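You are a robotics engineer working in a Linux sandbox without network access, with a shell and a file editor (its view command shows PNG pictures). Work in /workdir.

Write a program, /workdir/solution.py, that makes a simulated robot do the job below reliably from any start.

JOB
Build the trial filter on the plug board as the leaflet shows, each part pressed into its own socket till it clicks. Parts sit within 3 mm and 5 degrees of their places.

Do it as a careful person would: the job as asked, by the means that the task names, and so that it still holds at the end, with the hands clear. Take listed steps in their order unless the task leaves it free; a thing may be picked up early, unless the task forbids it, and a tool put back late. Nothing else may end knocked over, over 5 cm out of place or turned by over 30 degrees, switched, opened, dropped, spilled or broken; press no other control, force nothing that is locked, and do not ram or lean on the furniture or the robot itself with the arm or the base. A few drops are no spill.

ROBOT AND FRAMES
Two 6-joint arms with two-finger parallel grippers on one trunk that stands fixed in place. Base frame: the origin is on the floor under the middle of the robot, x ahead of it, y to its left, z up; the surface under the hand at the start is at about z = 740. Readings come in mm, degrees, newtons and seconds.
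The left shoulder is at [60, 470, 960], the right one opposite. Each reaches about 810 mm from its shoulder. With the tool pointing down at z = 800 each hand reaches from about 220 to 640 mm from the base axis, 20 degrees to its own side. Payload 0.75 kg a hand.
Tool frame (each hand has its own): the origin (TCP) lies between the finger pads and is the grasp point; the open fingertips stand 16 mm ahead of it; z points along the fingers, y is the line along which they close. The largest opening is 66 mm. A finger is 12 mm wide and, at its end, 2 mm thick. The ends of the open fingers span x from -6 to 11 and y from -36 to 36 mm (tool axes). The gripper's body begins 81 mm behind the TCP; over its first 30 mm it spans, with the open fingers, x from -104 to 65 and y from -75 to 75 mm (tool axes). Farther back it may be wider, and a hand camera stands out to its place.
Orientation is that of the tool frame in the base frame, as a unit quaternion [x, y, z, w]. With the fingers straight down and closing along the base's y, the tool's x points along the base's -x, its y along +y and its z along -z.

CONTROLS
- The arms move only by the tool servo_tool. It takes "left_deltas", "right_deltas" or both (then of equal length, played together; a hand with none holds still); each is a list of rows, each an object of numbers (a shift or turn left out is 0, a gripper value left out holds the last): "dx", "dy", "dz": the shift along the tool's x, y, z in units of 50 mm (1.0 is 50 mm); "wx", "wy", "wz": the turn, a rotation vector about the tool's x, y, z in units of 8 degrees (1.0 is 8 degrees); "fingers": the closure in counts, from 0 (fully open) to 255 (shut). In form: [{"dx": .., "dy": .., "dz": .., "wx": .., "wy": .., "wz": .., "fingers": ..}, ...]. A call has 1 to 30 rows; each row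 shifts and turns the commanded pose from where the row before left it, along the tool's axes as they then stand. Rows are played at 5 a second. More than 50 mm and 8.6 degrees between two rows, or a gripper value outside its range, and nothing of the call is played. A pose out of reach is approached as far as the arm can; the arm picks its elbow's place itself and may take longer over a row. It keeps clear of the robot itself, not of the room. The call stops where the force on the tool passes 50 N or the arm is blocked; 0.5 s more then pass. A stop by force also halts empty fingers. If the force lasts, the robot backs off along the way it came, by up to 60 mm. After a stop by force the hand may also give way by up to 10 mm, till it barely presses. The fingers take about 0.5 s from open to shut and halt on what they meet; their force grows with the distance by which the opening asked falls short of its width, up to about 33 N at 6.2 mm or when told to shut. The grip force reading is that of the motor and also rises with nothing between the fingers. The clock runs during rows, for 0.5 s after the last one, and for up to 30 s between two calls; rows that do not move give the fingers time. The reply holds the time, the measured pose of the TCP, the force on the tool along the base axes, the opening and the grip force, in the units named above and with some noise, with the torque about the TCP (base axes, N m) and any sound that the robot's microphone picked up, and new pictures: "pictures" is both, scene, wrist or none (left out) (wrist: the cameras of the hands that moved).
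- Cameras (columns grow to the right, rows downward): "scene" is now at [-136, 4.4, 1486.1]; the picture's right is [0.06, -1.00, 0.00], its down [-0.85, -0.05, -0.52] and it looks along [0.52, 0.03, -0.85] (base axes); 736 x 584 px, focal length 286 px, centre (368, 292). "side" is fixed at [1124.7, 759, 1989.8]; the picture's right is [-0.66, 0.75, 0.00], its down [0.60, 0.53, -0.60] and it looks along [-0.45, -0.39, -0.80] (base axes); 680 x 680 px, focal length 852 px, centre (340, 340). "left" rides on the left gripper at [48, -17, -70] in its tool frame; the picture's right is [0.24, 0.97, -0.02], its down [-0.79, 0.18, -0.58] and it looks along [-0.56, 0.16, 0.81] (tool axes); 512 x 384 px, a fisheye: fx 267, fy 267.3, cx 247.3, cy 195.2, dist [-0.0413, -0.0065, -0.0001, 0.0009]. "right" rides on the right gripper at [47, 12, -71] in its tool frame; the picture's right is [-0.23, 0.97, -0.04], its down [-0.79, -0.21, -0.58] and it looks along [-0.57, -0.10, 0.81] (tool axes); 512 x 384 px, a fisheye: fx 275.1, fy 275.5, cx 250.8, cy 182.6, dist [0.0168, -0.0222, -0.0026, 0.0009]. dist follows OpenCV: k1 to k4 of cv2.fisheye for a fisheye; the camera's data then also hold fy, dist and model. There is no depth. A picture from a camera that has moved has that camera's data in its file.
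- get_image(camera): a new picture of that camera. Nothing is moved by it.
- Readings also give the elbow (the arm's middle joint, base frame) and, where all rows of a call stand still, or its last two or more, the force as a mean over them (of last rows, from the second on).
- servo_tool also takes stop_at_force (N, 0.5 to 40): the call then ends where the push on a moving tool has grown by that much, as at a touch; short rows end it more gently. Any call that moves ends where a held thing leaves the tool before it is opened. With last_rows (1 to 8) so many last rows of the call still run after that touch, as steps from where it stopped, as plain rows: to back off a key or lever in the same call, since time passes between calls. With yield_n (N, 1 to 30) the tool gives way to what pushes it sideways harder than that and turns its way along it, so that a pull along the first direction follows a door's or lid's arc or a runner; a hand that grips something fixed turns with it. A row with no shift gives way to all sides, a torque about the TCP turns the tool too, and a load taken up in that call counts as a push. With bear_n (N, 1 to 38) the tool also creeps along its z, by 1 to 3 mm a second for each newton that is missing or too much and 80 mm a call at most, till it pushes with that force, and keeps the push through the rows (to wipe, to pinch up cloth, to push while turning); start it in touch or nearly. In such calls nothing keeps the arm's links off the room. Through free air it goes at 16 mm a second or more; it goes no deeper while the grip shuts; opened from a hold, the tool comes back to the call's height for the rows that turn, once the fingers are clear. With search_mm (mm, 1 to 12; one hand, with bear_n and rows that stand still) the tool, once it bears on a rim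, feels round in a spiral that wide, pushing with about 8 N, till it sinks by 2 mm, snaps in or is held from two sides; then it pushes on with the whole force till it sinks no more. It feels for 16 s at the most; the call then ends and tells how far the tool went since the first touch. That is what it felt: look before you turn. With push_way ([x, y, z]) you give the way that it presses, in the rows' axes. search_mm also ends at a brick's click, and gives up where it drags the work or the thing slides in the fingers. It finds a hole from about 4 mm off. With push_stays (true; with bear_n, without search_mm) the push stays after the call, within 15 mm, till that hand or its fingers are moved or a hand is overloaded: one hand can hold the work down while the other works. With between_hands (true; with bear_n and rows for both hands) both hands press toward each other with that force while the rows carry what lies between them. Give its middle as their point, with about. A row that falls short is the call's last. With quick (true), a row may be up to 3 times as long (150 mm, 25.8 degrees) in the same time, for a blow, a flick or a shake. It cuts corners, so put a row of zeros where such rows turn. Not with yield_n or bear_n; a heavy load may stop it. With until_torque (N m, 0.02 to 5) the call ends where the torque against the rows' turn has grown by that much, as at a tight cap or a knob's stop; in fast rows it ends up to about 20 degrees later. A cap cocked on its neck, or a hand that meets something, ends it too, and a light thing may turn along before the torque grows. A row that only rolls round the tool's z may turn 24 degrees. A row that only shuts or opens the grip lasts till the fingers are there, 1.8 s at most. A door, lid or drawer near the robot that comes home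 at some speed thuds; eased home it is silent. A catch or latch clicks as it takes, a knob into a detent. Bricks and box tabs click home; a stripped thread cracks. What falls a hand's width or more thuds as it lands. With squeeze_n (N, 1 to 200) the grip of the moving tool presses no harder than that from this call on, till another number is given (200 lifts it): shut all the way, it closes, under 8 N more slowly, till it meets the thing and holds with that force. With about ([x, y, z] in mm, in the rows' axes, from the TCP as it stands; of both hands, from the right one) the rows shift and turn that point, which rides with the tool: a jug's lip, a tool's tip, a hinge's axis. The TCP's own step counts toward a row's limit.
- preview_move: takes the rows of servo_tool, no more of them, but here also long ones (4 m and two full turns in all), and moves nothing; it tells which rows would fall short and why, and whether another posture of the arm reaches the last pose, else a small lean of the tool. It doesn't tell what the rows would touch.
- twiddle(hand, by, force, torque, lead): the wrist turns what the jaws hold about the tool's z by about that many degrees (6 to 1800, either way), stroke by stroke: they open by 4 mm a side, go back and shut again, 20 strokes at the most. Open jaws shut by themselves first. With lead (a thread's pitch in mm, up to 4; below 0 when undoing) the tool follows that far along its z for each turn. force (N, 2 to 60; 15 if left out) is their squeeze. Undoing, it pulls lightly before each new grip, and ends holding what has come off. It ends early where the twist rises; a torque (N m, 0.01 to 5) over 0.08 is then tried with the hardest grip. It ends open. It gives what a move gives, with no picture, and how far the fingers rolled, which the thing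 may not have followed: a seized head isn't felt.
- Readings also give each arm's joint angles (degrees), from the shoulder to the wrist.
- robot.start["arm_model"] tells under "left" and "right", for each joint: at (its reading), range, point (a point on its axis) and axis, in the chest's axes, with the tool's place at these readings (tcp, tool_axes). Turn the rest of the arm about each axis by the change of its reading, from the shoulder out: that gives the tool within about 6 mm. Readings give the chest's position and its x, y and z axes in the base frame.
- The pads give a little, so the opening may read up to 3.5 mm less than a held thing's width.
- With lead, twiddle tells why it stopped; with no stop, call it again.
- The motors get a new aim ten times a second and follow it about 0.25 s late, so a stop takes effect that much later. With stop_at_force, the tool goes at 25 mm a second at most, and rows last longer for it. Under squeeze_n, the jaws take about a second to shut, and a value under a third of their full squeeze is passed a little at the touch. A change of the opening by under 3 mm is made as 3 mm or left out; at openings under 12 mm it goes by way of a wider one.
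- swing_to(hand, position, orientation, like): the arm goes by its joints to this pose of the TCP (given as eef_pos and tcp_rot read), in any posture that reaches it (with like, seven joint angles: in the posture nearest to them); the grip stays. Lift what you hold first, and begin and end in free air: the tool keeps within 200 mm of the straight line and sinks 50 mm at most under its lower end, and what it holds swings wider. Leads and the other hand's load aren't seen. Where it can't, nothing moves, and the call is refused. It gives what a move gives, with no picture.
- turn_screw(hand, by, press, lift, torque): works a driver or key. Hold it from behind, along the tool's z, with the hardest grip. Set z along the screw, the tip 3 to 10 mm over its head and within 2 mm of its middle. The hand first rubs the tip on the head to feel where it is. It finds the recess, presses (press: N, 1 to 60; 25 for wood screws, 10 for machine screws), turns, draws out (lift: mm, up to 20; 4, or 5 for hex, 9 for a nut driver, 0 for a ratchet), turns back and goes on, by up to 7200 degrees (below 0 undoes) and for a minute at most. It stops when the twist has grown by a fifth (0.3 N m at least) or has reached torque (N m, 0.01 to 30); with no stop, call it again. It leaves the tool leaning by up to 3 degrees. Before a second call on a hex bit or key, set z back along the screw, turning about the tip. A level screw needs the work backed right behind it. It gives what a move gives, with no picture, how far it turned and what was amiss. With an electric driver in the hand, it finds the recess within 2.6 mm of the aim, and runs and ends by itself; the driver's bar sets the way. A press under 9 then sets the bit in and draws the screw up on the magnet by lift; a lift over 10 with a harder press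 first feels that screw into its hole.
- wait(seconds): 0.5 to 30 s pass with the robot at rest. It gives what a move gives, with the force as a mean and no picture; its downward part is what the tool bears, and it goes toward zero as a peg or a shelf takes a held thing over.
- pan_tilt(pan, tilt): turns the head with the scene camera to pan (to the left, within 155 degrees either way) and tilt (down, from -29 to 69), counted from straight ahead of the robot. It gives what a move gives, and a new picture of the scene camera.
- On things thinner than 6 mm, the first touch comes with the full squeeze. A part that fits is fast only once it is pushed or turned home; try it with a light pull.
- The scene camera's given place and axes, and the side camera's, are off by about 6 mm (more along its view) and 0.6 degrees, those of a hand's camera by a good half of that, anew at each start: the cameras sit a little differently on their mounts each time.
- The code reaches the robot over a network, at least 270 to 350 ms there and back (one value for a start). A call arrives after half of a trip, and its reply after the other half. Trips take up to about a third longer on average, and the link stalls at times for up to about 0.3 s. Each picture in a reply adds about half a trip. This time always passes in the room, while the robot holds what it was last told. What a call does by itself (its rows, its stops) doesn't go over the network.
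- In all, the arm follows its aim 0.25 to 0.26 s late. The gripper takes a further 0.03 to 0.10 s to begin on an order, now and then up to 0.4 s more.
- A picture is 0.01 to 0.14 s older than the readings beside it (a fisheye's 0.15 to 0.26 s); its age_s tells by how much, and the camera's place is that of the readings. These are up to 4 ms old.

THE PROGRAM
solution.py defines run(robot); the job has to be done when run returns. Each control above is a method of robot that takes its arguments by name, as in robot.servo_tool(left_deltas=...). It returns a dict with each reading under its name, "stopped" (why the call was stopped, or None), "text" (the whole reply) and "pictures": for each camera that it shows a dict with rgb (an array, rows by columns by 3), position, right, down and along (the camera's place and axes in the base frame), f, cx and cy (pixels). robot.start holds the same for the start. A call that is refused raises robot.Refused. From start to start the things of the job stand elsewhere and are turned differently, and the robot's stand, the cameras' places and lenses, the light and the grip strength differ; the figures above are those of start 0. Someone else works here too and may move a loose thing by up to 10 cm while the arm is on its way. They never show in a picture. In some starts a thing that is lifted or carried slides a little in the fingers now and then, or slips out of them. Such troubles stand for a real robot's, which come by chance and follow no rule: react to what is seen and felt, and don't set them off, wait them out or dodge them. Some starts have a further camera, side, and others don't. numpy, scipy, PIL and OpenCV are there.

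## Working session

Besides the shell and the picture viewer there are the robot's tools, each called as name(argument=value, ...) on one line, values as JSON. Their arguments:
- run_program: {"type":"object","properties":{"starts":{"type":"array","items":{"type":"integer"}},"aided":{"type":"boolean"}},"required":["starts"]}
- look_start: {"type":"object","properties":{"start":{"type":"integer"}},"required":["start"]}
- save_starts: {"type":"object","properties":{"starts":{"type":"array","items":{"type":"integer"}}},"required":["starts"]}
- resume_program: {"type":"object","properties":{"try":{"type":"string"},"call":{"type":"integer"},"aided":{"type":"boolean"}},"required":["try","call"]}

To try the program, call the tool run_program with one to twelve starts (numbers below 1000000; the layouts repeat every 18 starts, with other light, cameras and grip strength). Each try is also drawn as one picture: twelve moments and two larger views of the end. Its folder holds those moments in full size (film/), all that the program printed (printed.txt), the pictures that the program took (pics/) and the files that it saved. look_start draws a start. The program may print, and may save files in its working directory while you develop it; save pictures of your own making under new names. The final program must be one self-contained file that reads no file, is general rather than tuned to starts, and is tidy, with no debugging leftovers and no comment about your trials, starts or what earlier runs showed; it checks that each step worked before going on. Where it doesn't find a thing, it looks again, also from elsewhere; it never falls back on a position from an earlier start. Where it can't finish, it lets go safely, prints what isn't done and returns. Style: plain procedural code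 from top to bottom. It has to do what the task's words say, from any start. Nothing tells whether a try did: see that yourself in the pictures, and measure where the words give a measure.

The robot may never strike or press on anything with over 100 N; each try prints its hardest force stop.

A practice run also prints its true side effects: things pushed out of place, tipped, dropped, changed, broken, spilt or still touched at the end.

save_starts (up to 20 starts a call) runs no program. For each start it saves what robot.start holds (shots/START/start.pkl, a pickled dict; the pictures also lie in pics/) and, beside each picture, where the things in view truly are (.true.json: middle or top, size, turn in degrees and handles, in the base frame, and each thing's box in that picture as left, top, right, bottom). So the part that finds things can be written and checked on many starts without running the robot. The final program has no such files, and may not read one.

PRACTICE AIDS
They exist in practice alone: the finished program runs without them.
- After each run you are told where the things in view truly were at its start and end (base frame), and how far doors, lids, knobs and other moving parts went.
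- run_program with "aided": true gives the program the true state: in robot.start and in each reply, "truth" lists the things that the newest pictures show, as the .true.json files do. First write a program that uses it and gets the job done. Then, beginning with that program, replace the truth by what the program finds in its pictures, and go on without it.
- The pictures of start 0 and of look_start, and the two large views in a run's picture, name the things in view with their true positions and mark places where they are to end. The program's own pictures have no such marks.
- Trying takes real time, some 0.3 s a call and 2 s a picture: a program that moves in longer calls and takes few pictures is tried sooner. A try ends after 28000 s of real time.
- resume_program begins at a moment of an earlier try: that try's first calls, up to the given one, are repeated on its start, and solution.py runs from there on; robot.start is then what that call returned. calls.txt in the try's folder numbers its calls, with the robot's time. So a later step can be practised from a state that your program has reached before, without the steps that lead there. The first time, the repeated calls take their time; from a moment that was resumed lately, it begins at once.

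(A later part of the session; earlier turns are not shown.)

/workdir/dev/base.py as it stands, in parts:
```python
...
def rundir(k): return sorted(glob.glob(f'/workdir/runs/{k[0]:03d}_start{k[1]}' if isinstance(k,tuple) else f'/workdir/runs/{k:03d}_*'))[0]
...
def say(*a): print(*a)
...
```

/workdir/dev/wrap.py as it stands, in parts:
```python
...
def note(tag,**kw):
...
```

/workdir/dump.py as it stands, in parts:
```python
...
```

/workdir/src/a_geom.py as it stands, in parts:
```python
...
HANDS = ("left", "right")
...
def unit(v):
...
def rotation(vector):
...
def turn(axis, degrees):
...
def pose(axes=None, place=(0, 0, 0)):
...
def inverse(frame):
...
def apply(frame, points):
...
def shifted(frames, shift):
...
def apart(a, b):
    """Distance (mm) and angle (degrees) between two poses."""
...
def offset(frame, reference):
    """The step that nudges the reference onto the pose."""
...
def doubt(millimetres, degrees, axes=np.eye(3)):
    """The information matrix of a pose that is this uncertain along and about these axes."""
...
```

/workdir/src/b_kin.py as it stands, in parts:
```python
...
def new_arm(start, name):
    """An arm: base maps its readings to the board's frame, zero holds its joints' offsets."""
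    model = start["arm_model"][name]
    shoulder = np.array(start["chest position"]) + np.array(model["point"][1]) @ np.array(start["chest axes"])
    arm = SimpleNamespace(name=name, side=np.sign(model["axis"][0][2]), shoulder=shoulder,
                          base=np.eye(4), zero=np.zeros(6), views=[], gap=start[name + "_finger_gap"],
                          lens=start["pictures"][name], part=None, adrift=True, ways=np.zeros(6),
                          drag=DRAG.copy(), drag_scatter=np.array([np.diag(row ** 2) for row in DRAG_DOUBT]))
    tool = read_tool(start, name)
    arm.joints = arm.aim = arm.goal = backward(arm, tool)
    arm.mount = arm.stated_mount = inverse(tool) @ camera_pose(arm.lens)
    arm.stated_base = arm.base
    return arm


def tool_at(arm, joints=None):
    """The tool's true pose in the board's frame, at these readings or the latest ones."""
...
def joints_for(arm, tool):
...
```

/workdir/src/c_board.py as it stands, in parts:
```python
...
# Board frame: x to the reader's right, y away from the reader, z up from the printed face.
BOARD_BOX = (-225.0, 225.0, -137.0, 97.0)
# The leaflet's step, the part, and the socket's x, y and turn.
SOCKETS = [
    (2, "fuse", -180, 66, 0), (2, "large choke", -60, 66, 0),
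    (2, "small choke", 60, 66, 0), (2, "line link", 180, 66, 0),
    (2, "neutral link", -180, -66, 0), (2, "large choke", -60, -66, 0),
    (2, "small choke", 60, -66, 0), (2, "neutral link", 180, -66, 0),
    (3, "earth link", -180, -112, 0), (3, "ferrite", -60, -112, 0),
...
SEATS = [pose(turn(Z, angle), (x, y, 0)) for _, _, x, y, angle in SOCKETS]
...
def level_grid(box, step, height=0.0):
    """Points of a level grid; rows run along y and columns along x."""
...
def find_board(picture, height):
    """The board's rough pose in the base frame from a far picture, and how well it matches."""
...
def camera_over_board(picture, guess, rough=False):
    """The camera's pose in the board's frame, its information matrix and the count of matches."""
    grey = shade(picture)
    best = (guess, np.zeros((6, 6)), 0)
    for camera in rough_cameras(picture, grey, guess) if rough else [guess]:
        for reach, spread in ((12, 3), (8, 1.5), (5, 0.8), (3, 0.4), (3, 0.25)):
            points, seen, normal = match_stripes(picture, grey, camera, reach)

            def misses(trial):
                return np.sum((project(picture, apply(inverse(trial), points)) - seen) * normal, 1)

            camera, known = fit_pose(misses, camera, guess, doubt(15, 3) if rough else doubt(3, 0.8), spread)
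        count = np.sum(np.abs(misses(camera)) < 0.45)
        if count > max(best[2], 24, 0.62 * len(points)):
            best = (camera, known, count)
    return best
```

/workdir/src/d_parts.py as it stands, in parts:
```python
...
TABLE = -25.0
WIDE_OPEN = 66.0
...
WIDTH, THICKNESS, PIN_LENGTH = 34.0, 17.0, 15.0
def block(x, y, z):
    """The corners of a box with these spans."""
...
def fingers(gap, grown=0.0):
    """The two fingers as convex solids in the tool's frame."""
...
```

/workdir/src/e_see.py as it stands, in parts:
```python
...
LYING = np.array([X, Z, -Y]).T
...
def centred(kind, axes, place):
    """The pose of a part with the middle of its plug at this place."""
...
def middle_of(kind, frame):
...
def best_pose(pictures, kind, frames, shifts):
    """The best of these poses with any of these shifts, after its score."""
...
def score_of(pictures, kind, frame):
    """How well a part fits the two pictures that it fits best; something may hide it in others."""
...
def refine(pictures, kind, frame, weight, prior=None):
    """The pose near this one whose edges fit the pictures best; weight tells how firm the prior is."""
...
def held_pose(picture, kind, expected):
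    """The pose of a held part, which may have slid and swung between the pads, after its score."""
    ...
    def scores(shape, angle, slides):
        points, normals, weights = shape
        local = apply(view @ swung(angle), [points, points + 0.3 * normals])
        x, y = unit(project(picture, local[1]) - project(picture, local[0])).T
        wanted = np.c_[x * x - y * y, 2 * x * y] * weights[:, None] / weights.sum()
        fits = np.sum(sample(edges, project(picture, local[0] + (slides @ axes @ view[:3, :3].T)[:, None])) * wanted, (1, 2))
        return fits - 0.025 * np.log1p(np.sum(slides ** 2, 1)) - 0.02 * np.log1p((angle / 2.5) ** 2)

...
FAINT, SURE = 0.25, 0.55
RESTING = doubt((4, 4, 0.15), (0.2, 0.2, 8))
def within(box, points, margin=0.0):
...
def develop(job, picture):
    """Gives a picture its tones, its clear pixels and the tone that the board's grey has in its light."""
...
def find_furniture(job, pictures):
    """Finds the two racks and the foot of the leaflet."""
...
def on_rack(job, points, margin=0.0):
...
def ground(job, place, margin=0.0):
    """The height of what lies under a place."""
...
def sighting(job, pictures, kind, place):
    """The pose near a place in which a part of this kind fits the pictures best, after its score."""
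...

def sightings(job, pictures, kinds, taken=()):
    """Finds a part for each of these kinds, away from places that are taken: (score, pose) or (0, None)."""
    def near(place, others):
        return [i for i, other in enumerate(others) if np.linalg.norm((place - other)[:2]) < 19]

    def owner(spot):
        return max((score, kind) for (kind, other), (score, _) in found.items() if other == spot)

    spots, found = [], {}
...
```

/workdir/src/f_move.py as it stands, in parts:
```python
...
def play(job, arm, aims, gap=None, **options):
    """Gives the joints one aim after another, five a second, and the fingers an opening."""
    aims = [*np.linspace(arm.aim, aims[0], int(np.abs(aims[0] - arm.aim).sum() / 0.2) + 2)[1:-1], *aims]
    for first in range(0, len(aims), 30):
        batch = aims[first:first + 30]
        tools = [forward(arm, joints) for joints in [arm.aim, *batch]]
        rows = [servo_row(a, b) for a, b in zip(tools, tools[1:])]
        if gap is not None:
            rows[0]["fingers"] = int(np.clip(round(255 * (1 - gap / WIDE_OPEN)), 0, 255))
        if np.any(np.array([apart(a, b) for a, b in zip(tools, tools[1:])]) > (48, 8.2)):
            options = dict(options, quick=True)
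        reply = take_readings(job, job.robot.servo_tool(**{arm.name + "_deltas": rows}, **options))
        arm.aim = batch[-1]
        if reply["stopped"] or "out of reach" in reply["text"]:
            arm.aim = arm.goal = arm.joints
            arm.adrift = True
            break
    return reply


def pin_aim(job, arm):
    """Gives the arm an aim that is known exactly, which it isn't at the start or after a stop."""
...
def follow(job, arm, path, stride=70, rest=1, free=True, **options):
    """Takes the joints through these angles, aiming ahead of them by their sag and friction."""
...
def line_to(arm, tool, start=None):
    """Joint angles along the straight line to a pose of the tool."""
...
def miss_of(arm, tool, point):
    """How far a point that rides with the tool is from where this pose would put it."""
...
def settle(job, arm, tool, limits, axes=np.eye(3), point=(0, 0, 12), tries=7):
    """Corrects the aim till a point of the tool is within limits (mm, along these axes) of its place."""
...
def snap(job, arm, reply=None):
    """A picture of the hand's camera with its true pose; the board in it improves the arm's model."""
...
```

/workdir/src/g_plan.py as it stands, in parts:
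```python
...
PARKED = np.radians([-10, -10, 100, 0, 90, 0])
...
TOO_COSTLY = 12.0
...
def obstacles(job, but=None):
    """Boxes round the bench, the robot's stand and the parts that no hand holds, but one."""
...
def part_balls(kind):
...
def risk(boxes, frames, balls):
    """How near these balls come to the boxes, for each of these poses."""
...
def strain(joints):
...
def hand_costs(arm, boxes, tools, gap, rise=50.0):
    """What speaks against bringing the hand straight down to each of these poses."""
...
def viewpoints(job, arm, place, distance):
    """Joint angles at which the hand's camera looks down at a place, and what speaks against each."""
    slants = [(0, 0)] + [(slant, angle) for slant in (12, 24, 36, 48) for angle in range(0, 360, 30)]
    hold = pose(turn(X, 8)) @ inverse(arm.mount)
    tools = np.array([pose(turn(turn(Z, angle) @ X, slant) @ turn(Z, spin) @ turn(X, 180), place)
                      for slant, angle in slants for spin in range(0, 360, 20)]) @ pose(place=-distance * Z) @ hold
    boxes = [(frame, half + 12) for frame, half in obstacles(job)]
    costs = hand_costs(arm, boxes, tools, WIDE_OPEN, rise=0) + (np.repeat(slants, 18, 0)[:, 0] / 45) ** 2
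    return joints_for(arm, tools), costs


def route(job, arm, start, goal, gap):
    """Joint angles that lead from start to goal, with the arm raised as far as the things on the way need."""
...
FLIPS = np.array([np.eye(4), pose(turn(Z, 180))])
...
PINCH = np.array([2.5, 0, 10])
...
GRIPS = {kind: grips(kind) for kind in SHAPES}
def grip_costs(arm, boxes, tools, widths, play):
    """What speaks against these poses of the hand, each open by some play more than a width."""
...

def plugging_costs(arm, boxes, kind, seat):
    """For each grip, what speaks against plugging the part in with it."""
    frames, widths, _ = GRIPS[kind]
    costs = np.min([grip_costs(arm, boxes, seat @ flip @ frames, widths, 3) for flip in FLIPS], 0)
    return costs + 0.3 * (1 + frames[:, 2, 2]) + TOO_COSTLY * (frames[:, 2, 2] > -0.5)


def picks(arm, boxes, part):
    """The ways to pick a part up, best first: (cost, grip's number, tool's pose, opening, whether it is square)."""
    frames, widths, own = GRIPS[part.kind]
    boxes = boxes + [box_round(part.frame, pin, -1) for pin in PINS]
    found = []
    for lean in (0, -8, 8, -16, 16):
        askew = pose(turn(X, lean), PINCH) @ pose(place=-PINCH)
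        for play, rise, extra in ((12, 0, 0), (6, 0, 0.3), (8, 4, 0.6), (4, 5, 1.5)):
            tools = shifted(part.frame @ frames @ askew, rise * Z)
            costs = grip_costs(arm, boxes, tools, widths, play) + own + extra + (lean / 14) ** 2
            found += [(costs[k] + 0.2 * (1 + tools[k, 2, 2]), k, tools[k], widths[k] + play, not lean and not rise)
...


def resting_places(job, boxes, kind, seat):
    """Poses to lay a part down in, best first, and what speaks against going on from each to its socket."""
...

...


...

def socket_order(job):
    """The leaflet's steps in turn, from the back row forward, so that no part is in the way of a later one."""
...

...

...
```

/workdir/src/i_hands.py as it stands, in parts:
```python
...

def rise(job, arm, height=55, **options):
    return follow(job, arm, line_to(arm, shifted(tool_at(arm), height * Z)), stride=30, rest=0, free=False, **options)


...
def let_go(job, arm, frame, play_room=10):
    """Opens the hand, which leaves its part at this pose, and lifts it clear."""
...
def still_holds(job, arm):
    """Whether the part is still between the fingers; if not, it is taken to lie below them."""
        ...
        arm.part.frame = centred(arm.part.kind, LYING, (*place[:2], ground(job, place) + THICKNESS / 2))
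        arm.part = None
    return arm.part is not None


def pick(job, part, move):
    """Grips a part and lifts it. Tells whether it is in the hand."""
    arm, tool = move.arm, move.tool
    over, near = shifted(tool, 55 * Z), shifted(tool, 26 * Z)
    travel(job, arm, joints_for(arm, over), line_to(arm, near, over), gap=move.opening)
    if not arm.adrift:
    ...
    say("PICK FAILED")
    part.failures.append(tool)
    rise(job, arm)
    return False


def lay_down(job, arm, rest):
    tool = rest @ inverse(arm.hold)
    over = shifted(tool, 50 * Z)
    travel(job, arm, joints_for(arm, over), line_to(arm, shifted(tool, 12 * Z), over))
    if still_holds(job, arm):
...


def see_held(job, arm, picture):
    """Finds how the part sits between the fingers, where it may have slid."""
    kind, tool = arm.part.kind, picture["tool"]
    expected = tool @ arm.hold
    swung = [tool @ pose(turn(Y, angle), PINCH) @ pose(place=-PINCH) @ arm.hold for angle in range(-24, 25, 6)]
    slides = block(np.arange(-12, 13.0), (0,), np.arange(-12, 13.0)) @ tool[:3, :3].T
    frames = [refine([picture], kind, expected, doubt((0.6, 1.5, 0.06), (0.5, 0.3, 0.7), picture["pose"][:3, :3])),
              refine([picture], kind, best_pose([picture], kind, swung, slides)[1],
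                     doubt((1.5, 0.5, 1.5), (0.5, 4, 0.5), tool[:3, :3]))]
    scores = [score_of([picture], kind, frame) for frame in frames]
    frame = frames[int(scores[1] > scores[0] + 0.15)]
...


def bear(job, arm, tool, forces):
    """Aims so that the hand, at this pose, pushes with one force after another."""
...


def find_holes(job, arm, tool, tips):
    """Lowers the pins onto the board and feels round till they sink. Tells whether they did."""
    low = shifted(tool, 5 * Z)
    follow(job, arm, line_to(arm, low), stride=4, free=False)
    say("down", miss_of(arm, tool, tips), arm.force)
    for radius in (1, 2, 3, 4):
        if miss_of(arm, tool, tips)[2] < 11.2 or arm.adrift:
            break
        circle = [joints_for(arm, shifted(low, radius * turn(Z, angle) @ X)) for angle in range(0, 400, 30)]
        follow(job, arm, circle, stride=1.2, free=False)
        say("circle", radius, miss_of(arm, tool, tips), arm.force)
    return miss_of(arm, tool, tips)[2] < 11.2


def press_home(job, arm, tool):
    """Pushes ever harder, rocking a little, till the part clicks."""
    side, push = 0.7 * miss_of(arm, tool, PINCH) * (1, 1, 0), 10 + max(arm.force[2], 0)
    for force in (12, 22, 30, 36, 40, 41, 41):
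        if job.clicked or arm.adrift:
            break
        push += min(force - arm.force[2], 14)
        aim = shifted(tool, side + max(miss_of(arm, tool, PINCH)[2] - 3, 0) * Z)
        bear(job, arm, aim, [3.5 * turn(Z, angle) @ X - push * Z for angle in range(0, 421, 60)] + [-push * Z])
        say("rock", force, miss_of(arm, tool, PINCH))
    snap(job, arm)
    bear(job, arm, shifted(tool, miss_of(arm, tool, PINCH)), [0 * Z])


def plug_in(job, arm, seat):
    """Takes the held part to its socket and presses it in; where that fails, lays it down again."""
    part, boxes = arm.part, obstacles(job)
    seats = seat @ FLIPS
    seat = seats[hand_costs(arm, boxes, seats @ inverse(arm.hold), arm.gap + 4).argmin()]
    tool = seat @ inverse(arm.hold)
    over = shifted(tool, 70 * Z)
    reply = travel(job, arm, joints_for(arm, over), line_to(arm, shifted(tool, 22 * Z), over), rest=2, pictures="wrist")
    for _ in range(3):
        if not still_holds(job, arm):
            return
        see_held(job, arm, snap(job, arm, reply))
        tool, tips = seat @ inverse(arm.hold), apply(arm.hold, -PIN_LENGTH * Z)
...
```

```bash
cd /workdir && cat > dev/u9.py <<'EOF'
from base import *
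import re
num=lambda l,i=1:np.array(re.findall(r'\[([^\]]*)\]',l)[i].split(),float)
run=int(sys.argv[1])
for s in map(int,sys.argv[2:]):
    txt=open(rundir((run,s))+'/say.txt').read().split('\n'); out=[]
    for i,l in enumerate(txt):
        if 'SEATED' in l or 'NO CLICK' in l:
            j=max(k for k in range(i) if '] down' in txt[k] or '] circle' in txt[k]); B=[m for m in txt[j:i] if ' bear ' in m]
            out.append('%.1f>%.1f/%.1f n%d F%.0f%s'%(np.linalg.norm(num(txt[j])[:2]),np.linalg.norm(num(B[-1],2)[:2]),num(B[-1],2)[2],len(B)-1,num(B[-2],4)[2],'' if 'SEAT' in l else '!'))
    print(s,' | '.join(out))
EOF
cd dev; python3 u9.py 16 8 9 10 11 12 13; grep -B12 -A3 "DROPPED" ../runs/016_start12/say.txt | cut -c1-400; grep -B6 -A3 "PICK FAILED" ../runs/016_start13/say.txt | cut -c1-200
```

```text
8 1.5>0.5/0.0 n1 F15 | 0.7>0.6/0.0 n1 F15 | 1.5>0.3/0.4 n2 F23 | 0.6>0.1/0.2 n1 F14 | 1.0>0.2/0.3 n2 F23 | 0.7>0.1/0.2 n1 F16 | 0.7>0.5/0.0 n2 F26 | 0.6>0.1/0.1 n1 F13 | 1.3>0.4/0.7 n2 F23 | 1.0>0.2/-0.2 n1 F16 | 0.9>0.3/0.4 n2 F24 | 2.0>0.2/-0.3 n1 F16 | 1.0>0.3/0.5 n2 F25 | 0.6>0.5/0.0 n2 F27 | 0.7>0.3/-0.2 n1 F14 | 0.5>0.4/0.1 n2 F22 | 0.6>0.1/0.3 n2 F26 | 0.7>0.4/0.2 n1 F13 | 0.1>0.1/0.5 n2 F31 | 1.5>0.6/0.0 n1 F18
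9 0.7>0.0/0.0 n1 F14 | 0.4>0.2/0.3 n2 F23 | 1.0>0.4/0.6 n2 F24 | 1.0>0.4/0.6 n2 F21 | 0.8>0.6/0.3 n2 F23
10 1.5>0.4/0.4 n2 F25 | 1.1>0.1/0.1 n1 F17 | 1.1>0.6/-0.0 n2 F23 | 0.7>0.4/-0.1 n1 F15 | 4.5>0.2/-0.3 n3 F16 | 0.5>0.2/0.2 n2 F25 | 0.5>0.2/0.2 n1 F17 | 0.3>0.4/-0.1 n1 F12 | 1.6>0.4/0.3 n2 F27 | 1.8>3.0/1.2 n7 F36! | 5.4>1.2/2.6 n7 F0!
11 1.4>0.9/-0.6 n3 F30 | 1.0>0.1/-0.2 n2 F20 | 1.4>0.2/-0.1 n2 F30 | 0.6>0.6/-0.3 n1 F14 | 2.2>0.3/0.0 n2 F23 | 0.5>0.1/0.0 n3 F30 | 0.7>0.2/0.0 n2 F26 | 0.8>0.5/-0.4 n2 F25 | 0.7>0.0/0.0 n1 F16 | 0.6>0.1/0.0 n1 F14 | 0.6>0.1/-0.4 n1 F19 | 0.8>0.1/-0.5 n1 F16 | 0.5>0.1/-0.1 n1 F13 | 0.9>0.2/-0.5 n2 F21 | 0.1>0.2/-0.1 n1 F15 | 0.9>0.2/-0.3 n2 F22 | 0.4>0.2/-0.1 n3 F31 | 0.6>0.2/-0.1 n3 F24 | 0.9>0.2/0.1 n3 F32 | 0.9>0.4/-0.3 n1 F18
12 2.7>0.1/-0.1 n1 F18 | 5.2>0.1/0.0 n6 F39
13 0.6>0.6/-0.2 n1 F19
[234 655s]    settle [ 0.4 -0.7 -2.6] [-0.   2.5 -0.5  1.4  0.4  1.7]
[235 656s]    settle [-1.6  0.1  0.3] [ 0.  -0.1 -0.2  1.  -3.4  1.6]
[236 657s]    settle [-1.4 -0.2  0. ] [-0.   0.  -0.4  2.1 -2.6  1.7]
[237 658s]    settle [-0.   0.4  0.5] [ 0.1 -0.  -0.3 -1.6  0.2  1.7]
[237 658s] hover [-0.   0.4 19.5] [-4.3  3.7 -1.8]
[238 660s] down [-2.9  4.2 15.7] [ 0.2 -2.2  9.1]
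[239 664s] circle 1 [-3.2  4.8 15.7] [ 4.4 -4.3  8.6]
[240 670s] circle 2 [-2.1  3.9 15.8] [ 4.2 -2.8  9. ]
[241 677s] circle 3 [-2.2  4.6 15.6] [ 5.1 -3.8  7.7]
[243 686s] circle 4 [-1.3  4.7 15.6] [ 3.6 -4.6  8.8]
[244 686s]    snap right 244 47 [ 0.4 -0.2  0.2  0.1  0.   0.1]
[247 693s] !! {'stopped': 'stopped in row 8 (right hand): the held thing left the tool; the commanded pose is now the measured one', 'stopped in row 8 (right hand)': 'the held thing left the tool; the commanded pose is now the measured one'}
[247 693s] DROPPED [60.4 -3.2 62.4]
[247 693s] look [60.4 -3.2  8.5] 165 0.09 right
[249 698s]    snap right 249 164 [-0.2 -0.5 -0.2  0.2 -0.1  0. ]
[74 235s] plan ('left', 60, 46.0, 0.18, 1.05, array([-40. , -21. ,   8.5]))
[75 238s]    settle [ 0.7 -0.5 -1.3] [-0.8 -2.2  2.1  1.9 -1.1 -2.1]
[76 240s] reached [1.1 1.4 3.2] [-0.3 -0.9  1.7]
[76 240s]    settle [1.1 1.4 3.2] [ 1.  -4.5  5.3  2.  -7.7 -2.5]
[77 241s]    settle [ 1.  -0.1 -1. ] [ 0.9 -1.1  5.2  2.3 -6.6 -2.5]
[78 242s] shut 0.00 34.00 [ 3.  -0.5 -1.1]
[79 244s] PICK FAILED
[80 246s] look [-392.3  263.9  -16.6] 165 0.40 left
[81 253s]    snap left 81 0 [0. 0. 0. 0. 0. 0.]
```

```bash
cd /workdir && grep -h "\] board" runs/01[456]*/say.txt | awk '{printf "%s ", $NF}'; echo; python3 - <<'EOF'
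import re
def sub(f,a,b,n=1):
    s=open(f).read(); assert a in s,(f,a); open(f,'w').write(s.replace(a,b) if n==0 else s.replace(a,b,n))
sub('src/e_see.py',"fits - 0.025 * np.log1p(np.sum(slides ** 2, 1)) - 0.02","fits - 0.035 * np.log1p(slides ** 2 @ (2, 2, 8)) - 0.02")
sub('src/c_board.py',"max(best[2], 24, 0.62 * len(points))","max(best[2], 24 if rough else 17, 0.62 * len(points))")
sub('src/f_move.py','''        if reply["stopped"] or "out of reach" in reply["text"]:
''','''        if reply["stopped"] or "out of reach" in reply["text"]:
            arm.dropped |= "left the tool" in reply["text"]
''')
sub('src/b_kin.py',"part=None, adrift=True,","part=None, dropped=False, adrift=True,")
s=open('src/g_plan.py').read()
i=s.index('def plugging_costs'); j=s.index('def picks(')
s=s[:i]+'''def plugging_costs(arm, boxes, kind, seat):
    """For each grip, what speaks against plugging the part in with it; the camera should see both pins."""
    frames, widths, _ = GRIPS[kind]
    costs = np.min([grip_costs(arm, boxes, seat @ flip @ frames, widths, 3) for flip in FLIPS], 0)
    eyes = (frames @ arm.stated_mount)[:, :3, 3]
    costs += np.where(np.abs(eyes[:, 1]) > 60, ((eyes[:, 2] - 52) / 40) ** 4, 1.5)
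    return costs + 0.3 * (1 + frames[:, 2, 2]) + TOO_COSTLY * (frames[:, 2, 2] > -0.5)


'''+s[j:]
i=s.index('def resting_places'); j=s.index('def socket_order(')
s=s[:i]+'''def resting_places(job, boxes, kind):
    """Free poses to lay a part down in, and what speaks against each."""
    mat = level_grid((-520, 521, -160, 160), 52, TABLE).reshape(-1, 3)
    mat = mat[~within(BOARD_BOX, mat, 45) & ~on_rack(job, mat, 35)]
    places = np.r_[block(np.arange(-180, 181, 20), (-108, -90, -60, -30, 0), (0,)), mat]
    rests = np.repeat([[centred(kind, turn(Z, angle) @ LYING, THICKNESS / 2 * Z) for angle in range(0, 360, 15)]],
                      len(places), 0)
    rests[..., :3, 3] += places[:, None]
    rests = rests.reshape(-1, 4, 4)
    costs = risk(boxes, shifted(rests, 12 * Z), part_balls(kind) + (0, 0, 0, 6)) + 0.2 * (rests[:, 2, 3] < 0)
    return rests[costs < 1], costs[costs < 1]


def onward_costs(job, boxes, kind, rests, seat):
    """What speaks against going on from each resting place to the socket."""
    frames, widths, _ = GRIPS[kind]
    plugging = [plugging_costs(arm, boxes, kind, seat) + TOO_COSTLY * ((frames[:, 1, 2] > -0.5) | (widths != WIDTH))
                for arm in job.arms]
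    costs = 3 + np.min(plugging) + np.linalg.norm(rests[:, :2, 3] - (0, -110), axis=1) / 300
    for arm, values in zip(job.arms, plugging):
        for k in [k for k in np.argsort(values)[:8] if values[k] < TOO_COSTLY]:
            costs = np.minimum(costs, values[k] + hand_costs(arm, boxes, rests @ frames[k], WIDTH + 16))
    return costs


def best_rest(arm, boxes, rests, values, grip, width, limit=TOO_COSTLY):
    """The cost and the pose of the best resting place that this grip reaches, if it is below a limit."""
    best, order = (limit, None), np.argsort(values)
    for first in range(0, len(rests), 300):
        batch = order[first:first + 300]
        if values[batch[0]] > best[0] - 0.05:
            break
        ends = (rests[batch, None] @ FLIPS).reshape(-1, 4, 4)
        costs = hand_costs(arm, boxes, ends @ grip, width + 12) + np.repeat(values[batch], 2)
        best = min(best, (costs.min(), ends[costs.argmin()]), key=first_of)
    return best


def first_moves(job, boxes, part):
    """All ways to pick a part up, as moves that lead nowhere yet."""
    moves = []
    for arm in job.arms:
        for cost, k, tool, opening, square in picks(arm, boxes, part):
            cost += sum(1.0 for failed in part.failures if np.all(np.array(apart(failed, tool)) < (12, 20)))
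            moves.append(SimpleNamespace(part=part, arm=arm, grip=k, tool=tool, width=GRIPS[part.kind][1][k],
                                         opening=opening, square=square, picking=cost, cost=np.inf, rest=None))
    return moves


def cheapest(moves):
    return min((move for move in moves if move and move.cost < TOO_COSTLY), key=lambda move: move.cost, default=None)


def move_to_rest(boxes, moves, rests, values, best=None):
    """The best of these moves that ends at a resting place, unless another best one is cheaper."""
    tried = set()
    for move in sorted(moves, key=lambda move: move.picking):
        sort = (move.arm.name, move.grip // 8, move.grip % 2)
        if sort not in tried:
            tried.add(sort)
            cost, rest = best_rest(move.arm, boxes, rests, values + move.picking + 0.5, GRIPS[move.part.kind][0][move.grip],
                                   move.width, best.cost if best else TOO_COSTLY)
            if rest is not None:
                best = SimpleNamespace(**dict(vars(move), cost=cost, rest=rest))
    return best


def plan_move(job, part, seat):
    """The best next move with a part: into its socket, or to a rest where it can be gripped for that."""
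    boxes = obstacles(job, but=part)
    moves = first_moves(job, boxes, part)
    plugging = {arm.name: plugging_costs(arm, boxes, part.kind, seat) for arm in job.arms}
    for move in moves:
        move.cost = move.picking + plugging[move.arm.name][move.grip] + (0 if move.square else 3)
    best = cheapest(moves)
    if best and best.cost < 0.7:
        return best
    rests, values = resting_places(job, boxes, part.kind)
    return move_to_rest(boxes, moves, rests, values + onward_costs(job, boxes, part.kind, rests, seat), best)


def plan_aside(job, part, seat):
    """The best move that takes a part out of the way, off the board and far from where it is."""
    boxes = obstacles(job, but=part)
    rests, values = resting_places(job, [(frame, half + (15, 15, 0)) for frame, half in boxes], part.kind)
    far = np.all([np.linalg.norm(rests[:, :2, 3] - frame[:2, 3], axis=1) > 130 for frame in (part.frame, seat)], 0)
    far &= rests[:, 2, 3] < 0
    return move_to_rest(boxes, first_moves(job, boxes, part), rests[far], values[far] + (rests[far, 1, 3] + 160) / 600)


'''+s[j:]
open('src/g_plan.py','w').write(s)

s=open('src/e_see.py').read()
s=s.replace('''def sightings(job''','''def leaning(job, pictures, kind, place):
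    """The pose near a place that fits pictures from several sides best, where a part may lean on something."""
    best = sighting(job, pictures, kind, place)
    best = (best[0] + 0.06, best[1])
    for picture in pictures:
        seed = sighting(job, [picture], kind, place)[1] if best[0] < 0.75 else None
        if seed is None:
            continue
        middle = middle_of(kind, seed)
        sight = (picture["pose"][:3, 3] - middle) / (picture["pose"][2, 3] - middle[2])
        rises = np.arange(ground(job, middle, -25) + 8, ground(job, middle, 25) + 40, 3) - middle[2]
        shifts = (level_grid((-5, 6, -5, 6), 2.5)[..., None, :] + rises[:, None] * sight).reshape(-1, 3)
        frames = [centred(kind, rotation(np.radians(lean)) @ seed[:3, :3], middle)
                  for lean in block(np.arange(-48, 49, 16), np.arange(-48, 49, 16), (-12, 0, 12)) if np.hypot(*lean[:2]) < 52]
        frame = best_pose(pictures, kind, frames, shifts)[1]
        for _ in range(2):
            frame = refine(pictures, kind, frame, doubt(3, 8))
        best = max(best, (score_of(pictures, kind, frame), frame), key=first_of)
    return best


def sightings(job''')
open('src/e_see.py','w').write(s)
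EOF
cat > src/h_look.py <<'EOF'


# ---------------------------------------------------------------- going about and looking

def travel(job, arm, goal, then=(), **options):
    """Takes an arm through free air to these joint angles and on along a path; the other arm makes way."""
    for other in job.arms:
        if other is not arm and goal is not PARKED and np.abs(other.joints - PARKED).max() > 0.2:
            travel(job, other, PARKED)
    if arm.adrift:
        pin_aim(job, arm)
    path = route(job, arm, arm.joints, goal, max(arm.gap, options.get("gap", 0)))
    return follow(job, arm, [*path, *then], stride=45 if arm.part else 70, **options)


def look_from(job, arm, joints):
    return snap(job, arm, travel(job, arm, joints, rest=2, pictures="wrist", gap=WIDE_OPEN))


def look_at(job, place, distance, arms=None, near=None, unlike=()):
    """A picture of a place from above, by the arm that can do it best, from elsewhere than some other pictures."""
    best = (np.inf, None, None)
    for arm in arms or job.arms:
        joints, eyes, costs = viewpoints(job, arm, place, distance)
        costs += 0.2 * np.linalg.norm((joints - (arm.joints if near is None else near))[:, 3:], axis=1)
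        costs += 0.3 * (np.abs(arm.joints - PARKED).max() < 0.2)
        for picture in unlike:
            costs += 2 * np.exp(-np.sum((eyes - picture["pose"][:3, 3]) ** 2, 1) / (0.4 * distance) ** 2)
        best = min(best, (costs.min(), arm, joints[costs.argmin()]), key=first_of)
    say("look", place, distance, best[0], best[1] and best[1].name)
    return look_from(job, *best[1:]) if best[0] < TOO_COSTLY else None


def learn_arm(job, arm):
    """Learns an arm's true geometry from views of the board in many postures. Tells whether that worked."""
    visited = []
    for distance in (330, 300, 260, 220, 280, 200, 260, 220, 300, 240, 330, 200):
        joints, _, costs = viewpoints(job, arm, np.array([arm.side * 140, -45, 0]), distance)
        if visited:
            costs -= 0.8 * np.linalg.norm((joints[:, None] - visited) * (2, 2, 2, 2, 2, 1), axis=2).min(1).clip(0, 1.5)
        costs += strain(1.08 * joints) + 0.1 * np.linalg.norm(joints - arm.joints, axis=1)
        if costs.min() > TOO_COSTLY or len(arm.views) >= 8:
            break
        visited.append(joints[costs.argmin()])
        job.pictures.append(look_from(job, arm, visited[-1]))
    say("zero", len(visited), len(arm.views), np.degrees(arm.zero), arm.mount[:3, 3])
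    return len(arm.views) >= 6


def get_bearings(job):
    """Finds the board with the head's camera and then with the hands'. Tells whether that worked."""
    for arm in job.arms:
        pin_aim(job, arm)
        follow(job, arm, [PARKED])
    for pan, tilt in ((0, 58), (20, 50), (-20, 66)):
        board, match = find_board(job.robot.pan_tilt(pan=pan, tilt=tilt)["pictures"]["scene"], ROUGH_BOARD_HEIGHT)
        say("board", board[:3, 3], match)
        for arm in job.arms:
            arm.base = arm.stated_base = inverse(board)
            arm.views, arm.zero, arm.mount = [], np.zeros(6), arm.stated_mount
        if match > 0.3 and all(learn_arm(job, arm) for arm in job.arms):
            return True
    return False


def survey(job):
    """Looks over the whole bench, each time from elsewhere, and finds the racks, the leaflet and the loose parts."""
    places = [(side * x, y, TABLE) for side in (1, -1) for x, y in
              ((100, -165), (290, -150), (470, -140), (470, 30), (450, 200), (280, 190), (280, 20), (95, 135), (110, -20))]
    earlier = job.pictures if job.racks else []
    job.pictures = [picture for picture in (look_at(job, np.array(place), 250, unlike=earlier) for place in places) if picture]
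    job.mat = np.median([p["mat"] - p["pads"] for p in job.pictures if p["pads"] is not None] or [job.mat], 0)
    for picture in job.pictures:
        develop(job, picture)
    find_furniture(job, job.pictures)
    loose = [part for part in job.parts if not part.seated]
    taken = [middle_of(part.kind, part.frame) for part in job.parts if part.seated]
    for part, (score, frame) in zip(loose, sightings(job, job.pictures, [part.kind for part in loose], taken)):
        part.frame, part.inspected = frame, False
        say("survey", part.kind, score, frame is not None and frame[:3, 3])
    note("arms", arms=[{k: v for k, v in vars(a).items() if k != "lens"} for a in job.arms], parts=[vars(p) for p in job.parts], racks=job.racks, leaflet=job.leaflet)


def locate(job, move):
    """Looks closely at a part before a move and brings its pose up to date. Tells whether it is plainly there."""
    part = move.part
    place = middle_of(part.kind, part.frame)
    picture = look_at(job, place, 165, [move.arm], joints_for(move.arm, shifted(move.tool, 55 * Z)))
    if not picture:
        return False
    frame = refine([picture], part.kind, part.frame, RESTING)
    score, frame = max((score_of([picture], part.kind, frame) + 0.02, frame),
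                       sighting(job, [picture], part.kind, place), key=first_of)
    say("locate", part.kind, float(score), frame is not None and offset(frame, part.frame) * [1, 1, 1, 57, 57, 57])
    note("fit", what="locate", kind=part.kind, frame=part.frame if frame is None else frame, score=score)
    if score > 0.42:
        part.frame = frame
    return score > 0.42


def inspect(job, kind, place):
    """Looks closely at a place from three sides; the pose of the part there, after its score."""
    pictures = []
    for _ in range(3):
        pictures += filter(None, [look_at(job, place, 185, unlike=pictures)])
    score, frame = leaning(job, pictures, kind, place)
    say("search inspect", kind, float(score), frame is not None and (frame[:3, 3], frame[2, :3]))
    note("fit", what="inspect", kind=kind, frame=frame, score=score, place=place)
    return score, frame


def search(job, part):
    """Looks for a part round the place where it was, from several sides."""
    place, pictures, best = middle_of(part.kind, part.frame), [], (0.4, None)
    taken = [middle_of(other.kind, other.frame) for other in job.parts if other is not part and other.frame is not None]
    for distance in (240, 280, 330):
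        pictures += filter(None, [look_at(job, place, distance, unlike=pictures)])
        score, frame = sightings(job, pictures[-1:], [part.kind], taken)[0]
        say("search", part.kind, float(score), frame is not None and frame[:3, 3])
        note("fit", what="search", kind=part.kind, frame=frame, score=score, place=place, taken=taken)
        if frame is not None:
            best = max(best, inspect(job, part.kind, middle_of(part.kind, frame)), key=first_of)
        if best[0] > SURE:
            break
    part.frame, part.inspected = best[1], True
EOF
python3 - <<'EOF'
import os; os.chdir('/workdir')
def sub(f,a,b,n=1):
    s=open(f).read(); assert a in s,(f,a); open(f,'w').write(s.replace(a,b) if n==0 else s.replace(a,b,n))
sub('src/g_plan.py',"    return joints_for(arm, tools), costs\n","    return joints_for(arm, tools), (tools @ arm.mount)[:, :3, 3], costs\n")
sub('src/g_plan.py',"looks down at a place, and what speaks against each.","looks down at a place, the camera's places, and what speaks against each.")
sub('src/c_board.py',"BOARD_BOX = (-225.0, 225.0, -137.0, 97.0)\n","BOARD_BOX = (-225.0, 225.0, -137.0, 97.0)\nROUGH_BOARD_HEIGHT = 767.0  # in the base frame; only for the first look, the hands' cameras then measure it\n")
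s=open('src/i_hands.py').read()
s=s.replace('''def pick(job, part, move):''','''def pick(job, move):''').replace('''    arm, tool = move.arm, move.tool
    over, near = shifted(tool, 55 * Z), shifted(tool, 26 * Z)
''','''    part, arm, tool = move.part, move.arm, move.tool
    near = shifted(tool, 26 * unit(Z - tool[2, 1] * tool[:3, 1]))
    over = shifted(near, 29 * Z)
''').replace('''    part.failures.append(tool)
    rise(job, arm)
''','''    part.failures.append(tool)
    part.astray = True
    rise(job, arm)
''').replace('''        arm.part = None
    return arm.part''','''        arm.part.astray, arm.part = True, None
    return arm.part''')
i=s.index('def see_held'); j=s.index('def bear(')
s=s[:i]+'''def see_held(job, arm, picture):
    """Finds how the part sits between the fingers. Tells whether it is plainly seen."""
    expected = picture["tool"] @ arm.hold
    score, frame = held_pose(picture, arm.part.kind, expected)
    say("held", float(score), offset(inverse(picture["tool"]) @ frame @ pose(place=11 * Z), arm.hold @ pose(place=11 * Z)) * [1, 1, 1, 57, 57, 57])
    note("fit", what="held", kind=arm.part.kind, frame=frame, score=score, expected=expected)
    return score, inverse(tool_at(arm)) @ frame


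'''.replace('Finds how the part sits between the fingers. Tells whether it is plainly seen.',"The held part's pose in the tool's frame, after its score.")+s[j:]
i=s.index('def find_holes')
s=s[:i]+'''def find_holes(job, arm, tool, tips):
    """Lowers the pins onto the board and feels round a little. Tells whether they sank."""
    low = shifted(tool, 6 * Z)
    follow(job, arm, line_to(arm, low), stride=4, free=False)
    say("down", miss_of(arm, tool, tips), arm.force)
    for radius in (1.5, 3):
        if miss_of(arm, tool, tips)[2] < SUNK or arm.adrift:
            break
        middle = shifted(low, -0.5 * miss_of(arm, tool, tips) * (1, 1, 0))
        circle = [joints_for(arm, shifted(middle, radius * turn(Z, angle) @ X)) for angle in range(0, 400, 30)]
        follow(job, arm, circle, stride=1.5, free=False)
        say("circle", radius, miss_of(arm, tool, tips), arm.force)
    return miss_of(arm, tool, tips)[2] < SUNK and not arm.adrift


def press_home(job, arm, tool):
    """Pushes ever harder, rocking a little. Tells whether the part clicked and is all the way down."""
    side, push = 0.4 * miss_of(arm, tool, PINCH) * (1, 1, 0), 10 + max(arm.force[2], 0)
    for force in (13, 23, 30, 35, 39, 40):
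        if job.clicked or arm.adrift or (force > 25 and not -4 < miss_of(arm, tool, PINCH)[2] < 10.5):
            break
        push += min(force - arm.force[2], 12)
        aim = shifted(tool, side + max(miss_of(arm, tool, PINCH)[2] - 3, 0) * Z)
        bear(job, arm, aim, [3.5 * turn(Z, angle) @ X - push * Z for angle in range(0, 421, 60)] + [-push * Z])
        say("rock", force, miss_of(arm, tool, PINCH))
    bear(job, arm, shifted(tool, miss_of(arm, tool, PINCH)), [0 * Z])
    return job.clicked and miss_of(arm, tool, PINCH)[2] < 4


def plug_in(job, arm, seat):
    """Takes the held part to its socket and presses it in; where that fails, lays it down again."""
    part, boxes = arm.part, obstacles(job)
    seats = seat @ FLIPS
    seat = seats[hand_costs(arm, boxes, seats @ inverse(arm.hold), arm.gap + 4).argmin()]
    tool = seat @ inverse(arm.hold)
    over = shifted(tool, 70 * Z)
    reply = travel(job, arm, joints_for(arm, over), line_to(arm, shifted(tool, 28 * Z), over), rest=3, pictures="wrist")
    for aside in (0, 0, 0.9, -0.9, 1.8, -1.8):
        if not still_holds(job, arm):
            return
        score, hold = see_held(job, arm, snap(job, arm, reply))
        tool, tips = seat @ inverse(hold), apply(hold, -PIN_LENGTH * Z)
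        if score < 0.4 or hand_costs(arm, boxes, tool[None], arm.gap, rise=25)[0] > TOO_COSTLY:
            break
        if arm.adrift:
            pin_aim(job, arm)
        trial = shifted(tool, aside * seat[:3, 1])
        follow(job, arm, line_to(arm, shifted(trial, 21 * Z)), stride=6, free=False)
        settle(job, arm, shifted(trial, 20 * Z), (0.65, 0.65, 3.2), point=tips)
        say("hover", miss_of(arm, trial, tips), arm.force)
        job.clicked = False
        if find_holes(job, arm, trial, tips):
            part.seated = press_home(job, arm, tool)
            say("SEATED" if part.seated else "NO CLICK")
            if part.seated:
                let_go(job, arm, seat, 7)
                return
        reply = follow(job, arm, line_to(arm, shifted(tool, 32 * Z)), stride=10, rest=3, free=False, pictures="wrist")
    rise(job, arm)
    put_away(job, arm, seat)
'''
s=s.replace('''def see_held(''','''def put_away(job, arm, seat=None):
    """Lays the held part down at a free place, if possible one from which it can go on to its socket."""
    if still_holds(job, arm):
        boxes, kind = obstacles(job), arm.part.kind
        rests, values = resting_places(job, boxes, kind)
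        if seat is not None:
            values = values + np.minimum(onward_costs(job, boxes, kind, rests, seat), 5)
        lay_down(job, arm, best_rest(arm, boxes, rests, values, inverse(arm.hold), arm.gap)[1])


def see_held(''')
s=s.replace('''def lay_down(job, arm, rest):
''','''def lay_down(job, arm, rest):
    """Lays the held part down at a resting place, or with none back where it came from."""
    rest = arm.part.frame if rest is None else rest
''')
s=s.replace('''def rise(job''','''SUNK = PIN_LENGTH - 2.8  # a plug that is this near the board has its pins in the holes


def rise(job''')
open('src/i_hands.py','w').write(s)
EOF
cat > src/j_job.py <<'EOF'


# ---------------------------------------------------------------- the job

def make_move(job, move, plan, seat):
    """Takes a close look at the part, plans the move anew and makes it; looks for the part if it gets away."""
    part = move.part
    if not part.inspected:
        part.astray = not locate(job, move)
        move = None if part.astray else plan(job, part, seat)
    part.inspected = False
    say("plan", move and (move.arm.name, int(move.grip), round(float(move.opening)), round(float(move.picking), 1), round(float(move.cost), 1), move.rest is not None and move.rest[:2, 3].round()))
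    if move and pick(job, move):
        if move.rest is None:
            plug_in(job, move.arm, seat)
        else:
            lay_down(job, move.arm, move.rest)
    if part.astray:
        part.astray = False
        search(job, part)


def clear_away(job, parts, seat):
    """Takes the first of these parts that a hand can get at out of the way. Tells whether there was one."""
    for part in parts:
        move = plan_aside(job, part, seat)
        say("CLEAR", part.kind, bool(move))
        if move:
            make_move(job, move, plan_aside, seat)
            return True
    return False


def loose_parts(job):
    return [part for part in job.parts if not part.seated and part.frame is not None]


def neighbours(job, frames, reach):
    """The loose parts within reach of any of these poses, nearest first."""
    gaps = [(min(np.linalg.norm((middle_of(part.kind, part.frame) - frame[:3, 3])[:2]) for frame in frames), part)
            for part in loose_parts(job)]
    return [part for gap, part in sorted(gaps, key=first_of) if gap < reach]


def fill_socket(job, index):
    """Moves parts till this socket holds its own. Tells whether it does."""
    kind, seat = SOCKETS[index][1], SEATS[index]
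    say("=====", index, kind)
    surveys = 0
    for _ in range(14):
        wanted = [part for part in loose_parts(job) if part.kind == kind]
        on_board = [part for part in wanted if within(BOARD_BOX, middle_of(kind, part.frame))]
        move = cheapest(plan_move(job, part, seat) for part in on_board) or cheapest(
            plan_move(job, part, seat) for part in wanted)
        note("state", index=index, parts=[dict(vars(p)) for p in job.parts])
        if move:
            if not clear_away(job, [part for part in neighbours(job, [seat], 50) if part is not move.part and part.frame[2, 3] > -8], seat):
                make_move(job, move, plan_move, seat)
            if move.part.seated:
                return True
            continue
        near = neighbours(job, [seat] + [part.frame for part in wanted], 110) if wanted and surveys else []
        if not clear_away(job, [part for part in near if part.kind != kind], seat):
            if surveys == 2:
                break
            say("CHECK survey again")
            surveys += 1
            survey(job)
    return False


def build_filter(job):
    """Fills the sockets of each of the leaflet's steps, and begins a step only when the one before is complete."""
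    order = socket_order(job)
    for step in sorted({socket[0] for socket in SOCKETS}):
        sockets = [index for index in order if SOCKETS[index][0] == step]
        for index in 2 * sockets:
            if index not in job.filled and fill_socket(job, index):
                job.filled.add(index)
            say("RESULT", index, index in job.filled)
        if not job.filled.issuperset(sockets):
            break


def withdraw(job):
    """Lays down what a hand may still hold and takes both hands clear of the bench."""
    for arm in job.arms:
        put_away(job, arm)
        travel(job, arm, PARKED)


def run(robot):
    parts = [SimpleNamespace(kind=kind, frame=None, seated=False, astray=False, inspected=False, failures=[])
             for _, kind, *_ in SOCKETS]
    job = SimpleNamespace(robot=robot, arms=[new_arm(robot.start, name) for name in HANDS], parts=parts, filled=set(),
                          racks=[], leaflet=pose(place=(0, 100, TABLE)), pictures=[], clicked=False,
                          mat=np.array([-0.35, -0.2, -0.55]))
    try:
        if get_bearings(job):
            survey(job)
            build_filter(job)
        else:
            print("The plug board wasn't found.")
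    except robot.Refused as refusal:
        print("The robot refused a move:", refusal)
    withdraw(job)
    for index, (step, kind, x, y, _) in enumerate(SOCKETS):
        if index not in job.filled:
            print(f"Not done: the {kind} of step {step} isn't in its socket at ({x}, {y}) mm on the board.")
EOF
./mk.sh && cd dev && python3 u8.py
```

```text
0.6950345 0.65887403 0.83064795 0.80135465 0.6950345 0.8307621 0.8012905 0.76367235 0.78297466 0.77120113 0.77699727 0.724849 0.6922029 
first: median [0.16 0.19 0.15 0.72] mad [0.18 0.39 0.17 0.8 ] sd [0.21 0.57 0.73 1.53]
IN miss [0.14 0.11] [0.39 0.76] touch z 14.845510789892765 0.8227223552655184 score [0.71 0.83 1.03]
[[  0.2  -0.1   1.8  -0.    0.6   0.1  12.9   1.    0.9   6.   46. ]
 [  0.1   0.8   0.4  -4.6  -0.1  -0.6  11.5   1.    1.    6.  174. ]
 [  0.2   0.4   1.8   0.6  -0.4  -1.4   9.9   1.    1.2   8.  432. ]
 [  0.4   0.7   2.9   1.1   0.8  -2.1   6.7   1.    1.    8.  508. ]
 [  0.2   0.1   1.8   0.9   0.2  -1.1  14.9   1.    1.    9.  123. ]
 [ -0.1  -0.6   0.3  -5.5  -0.2  -2.1  14.1   1.    1.2  11.  176. ]
 [  0.1  -0.4   3.5   3.9   0.5  -1.2  15.3   1.    0.8  12.  205. ]]
```

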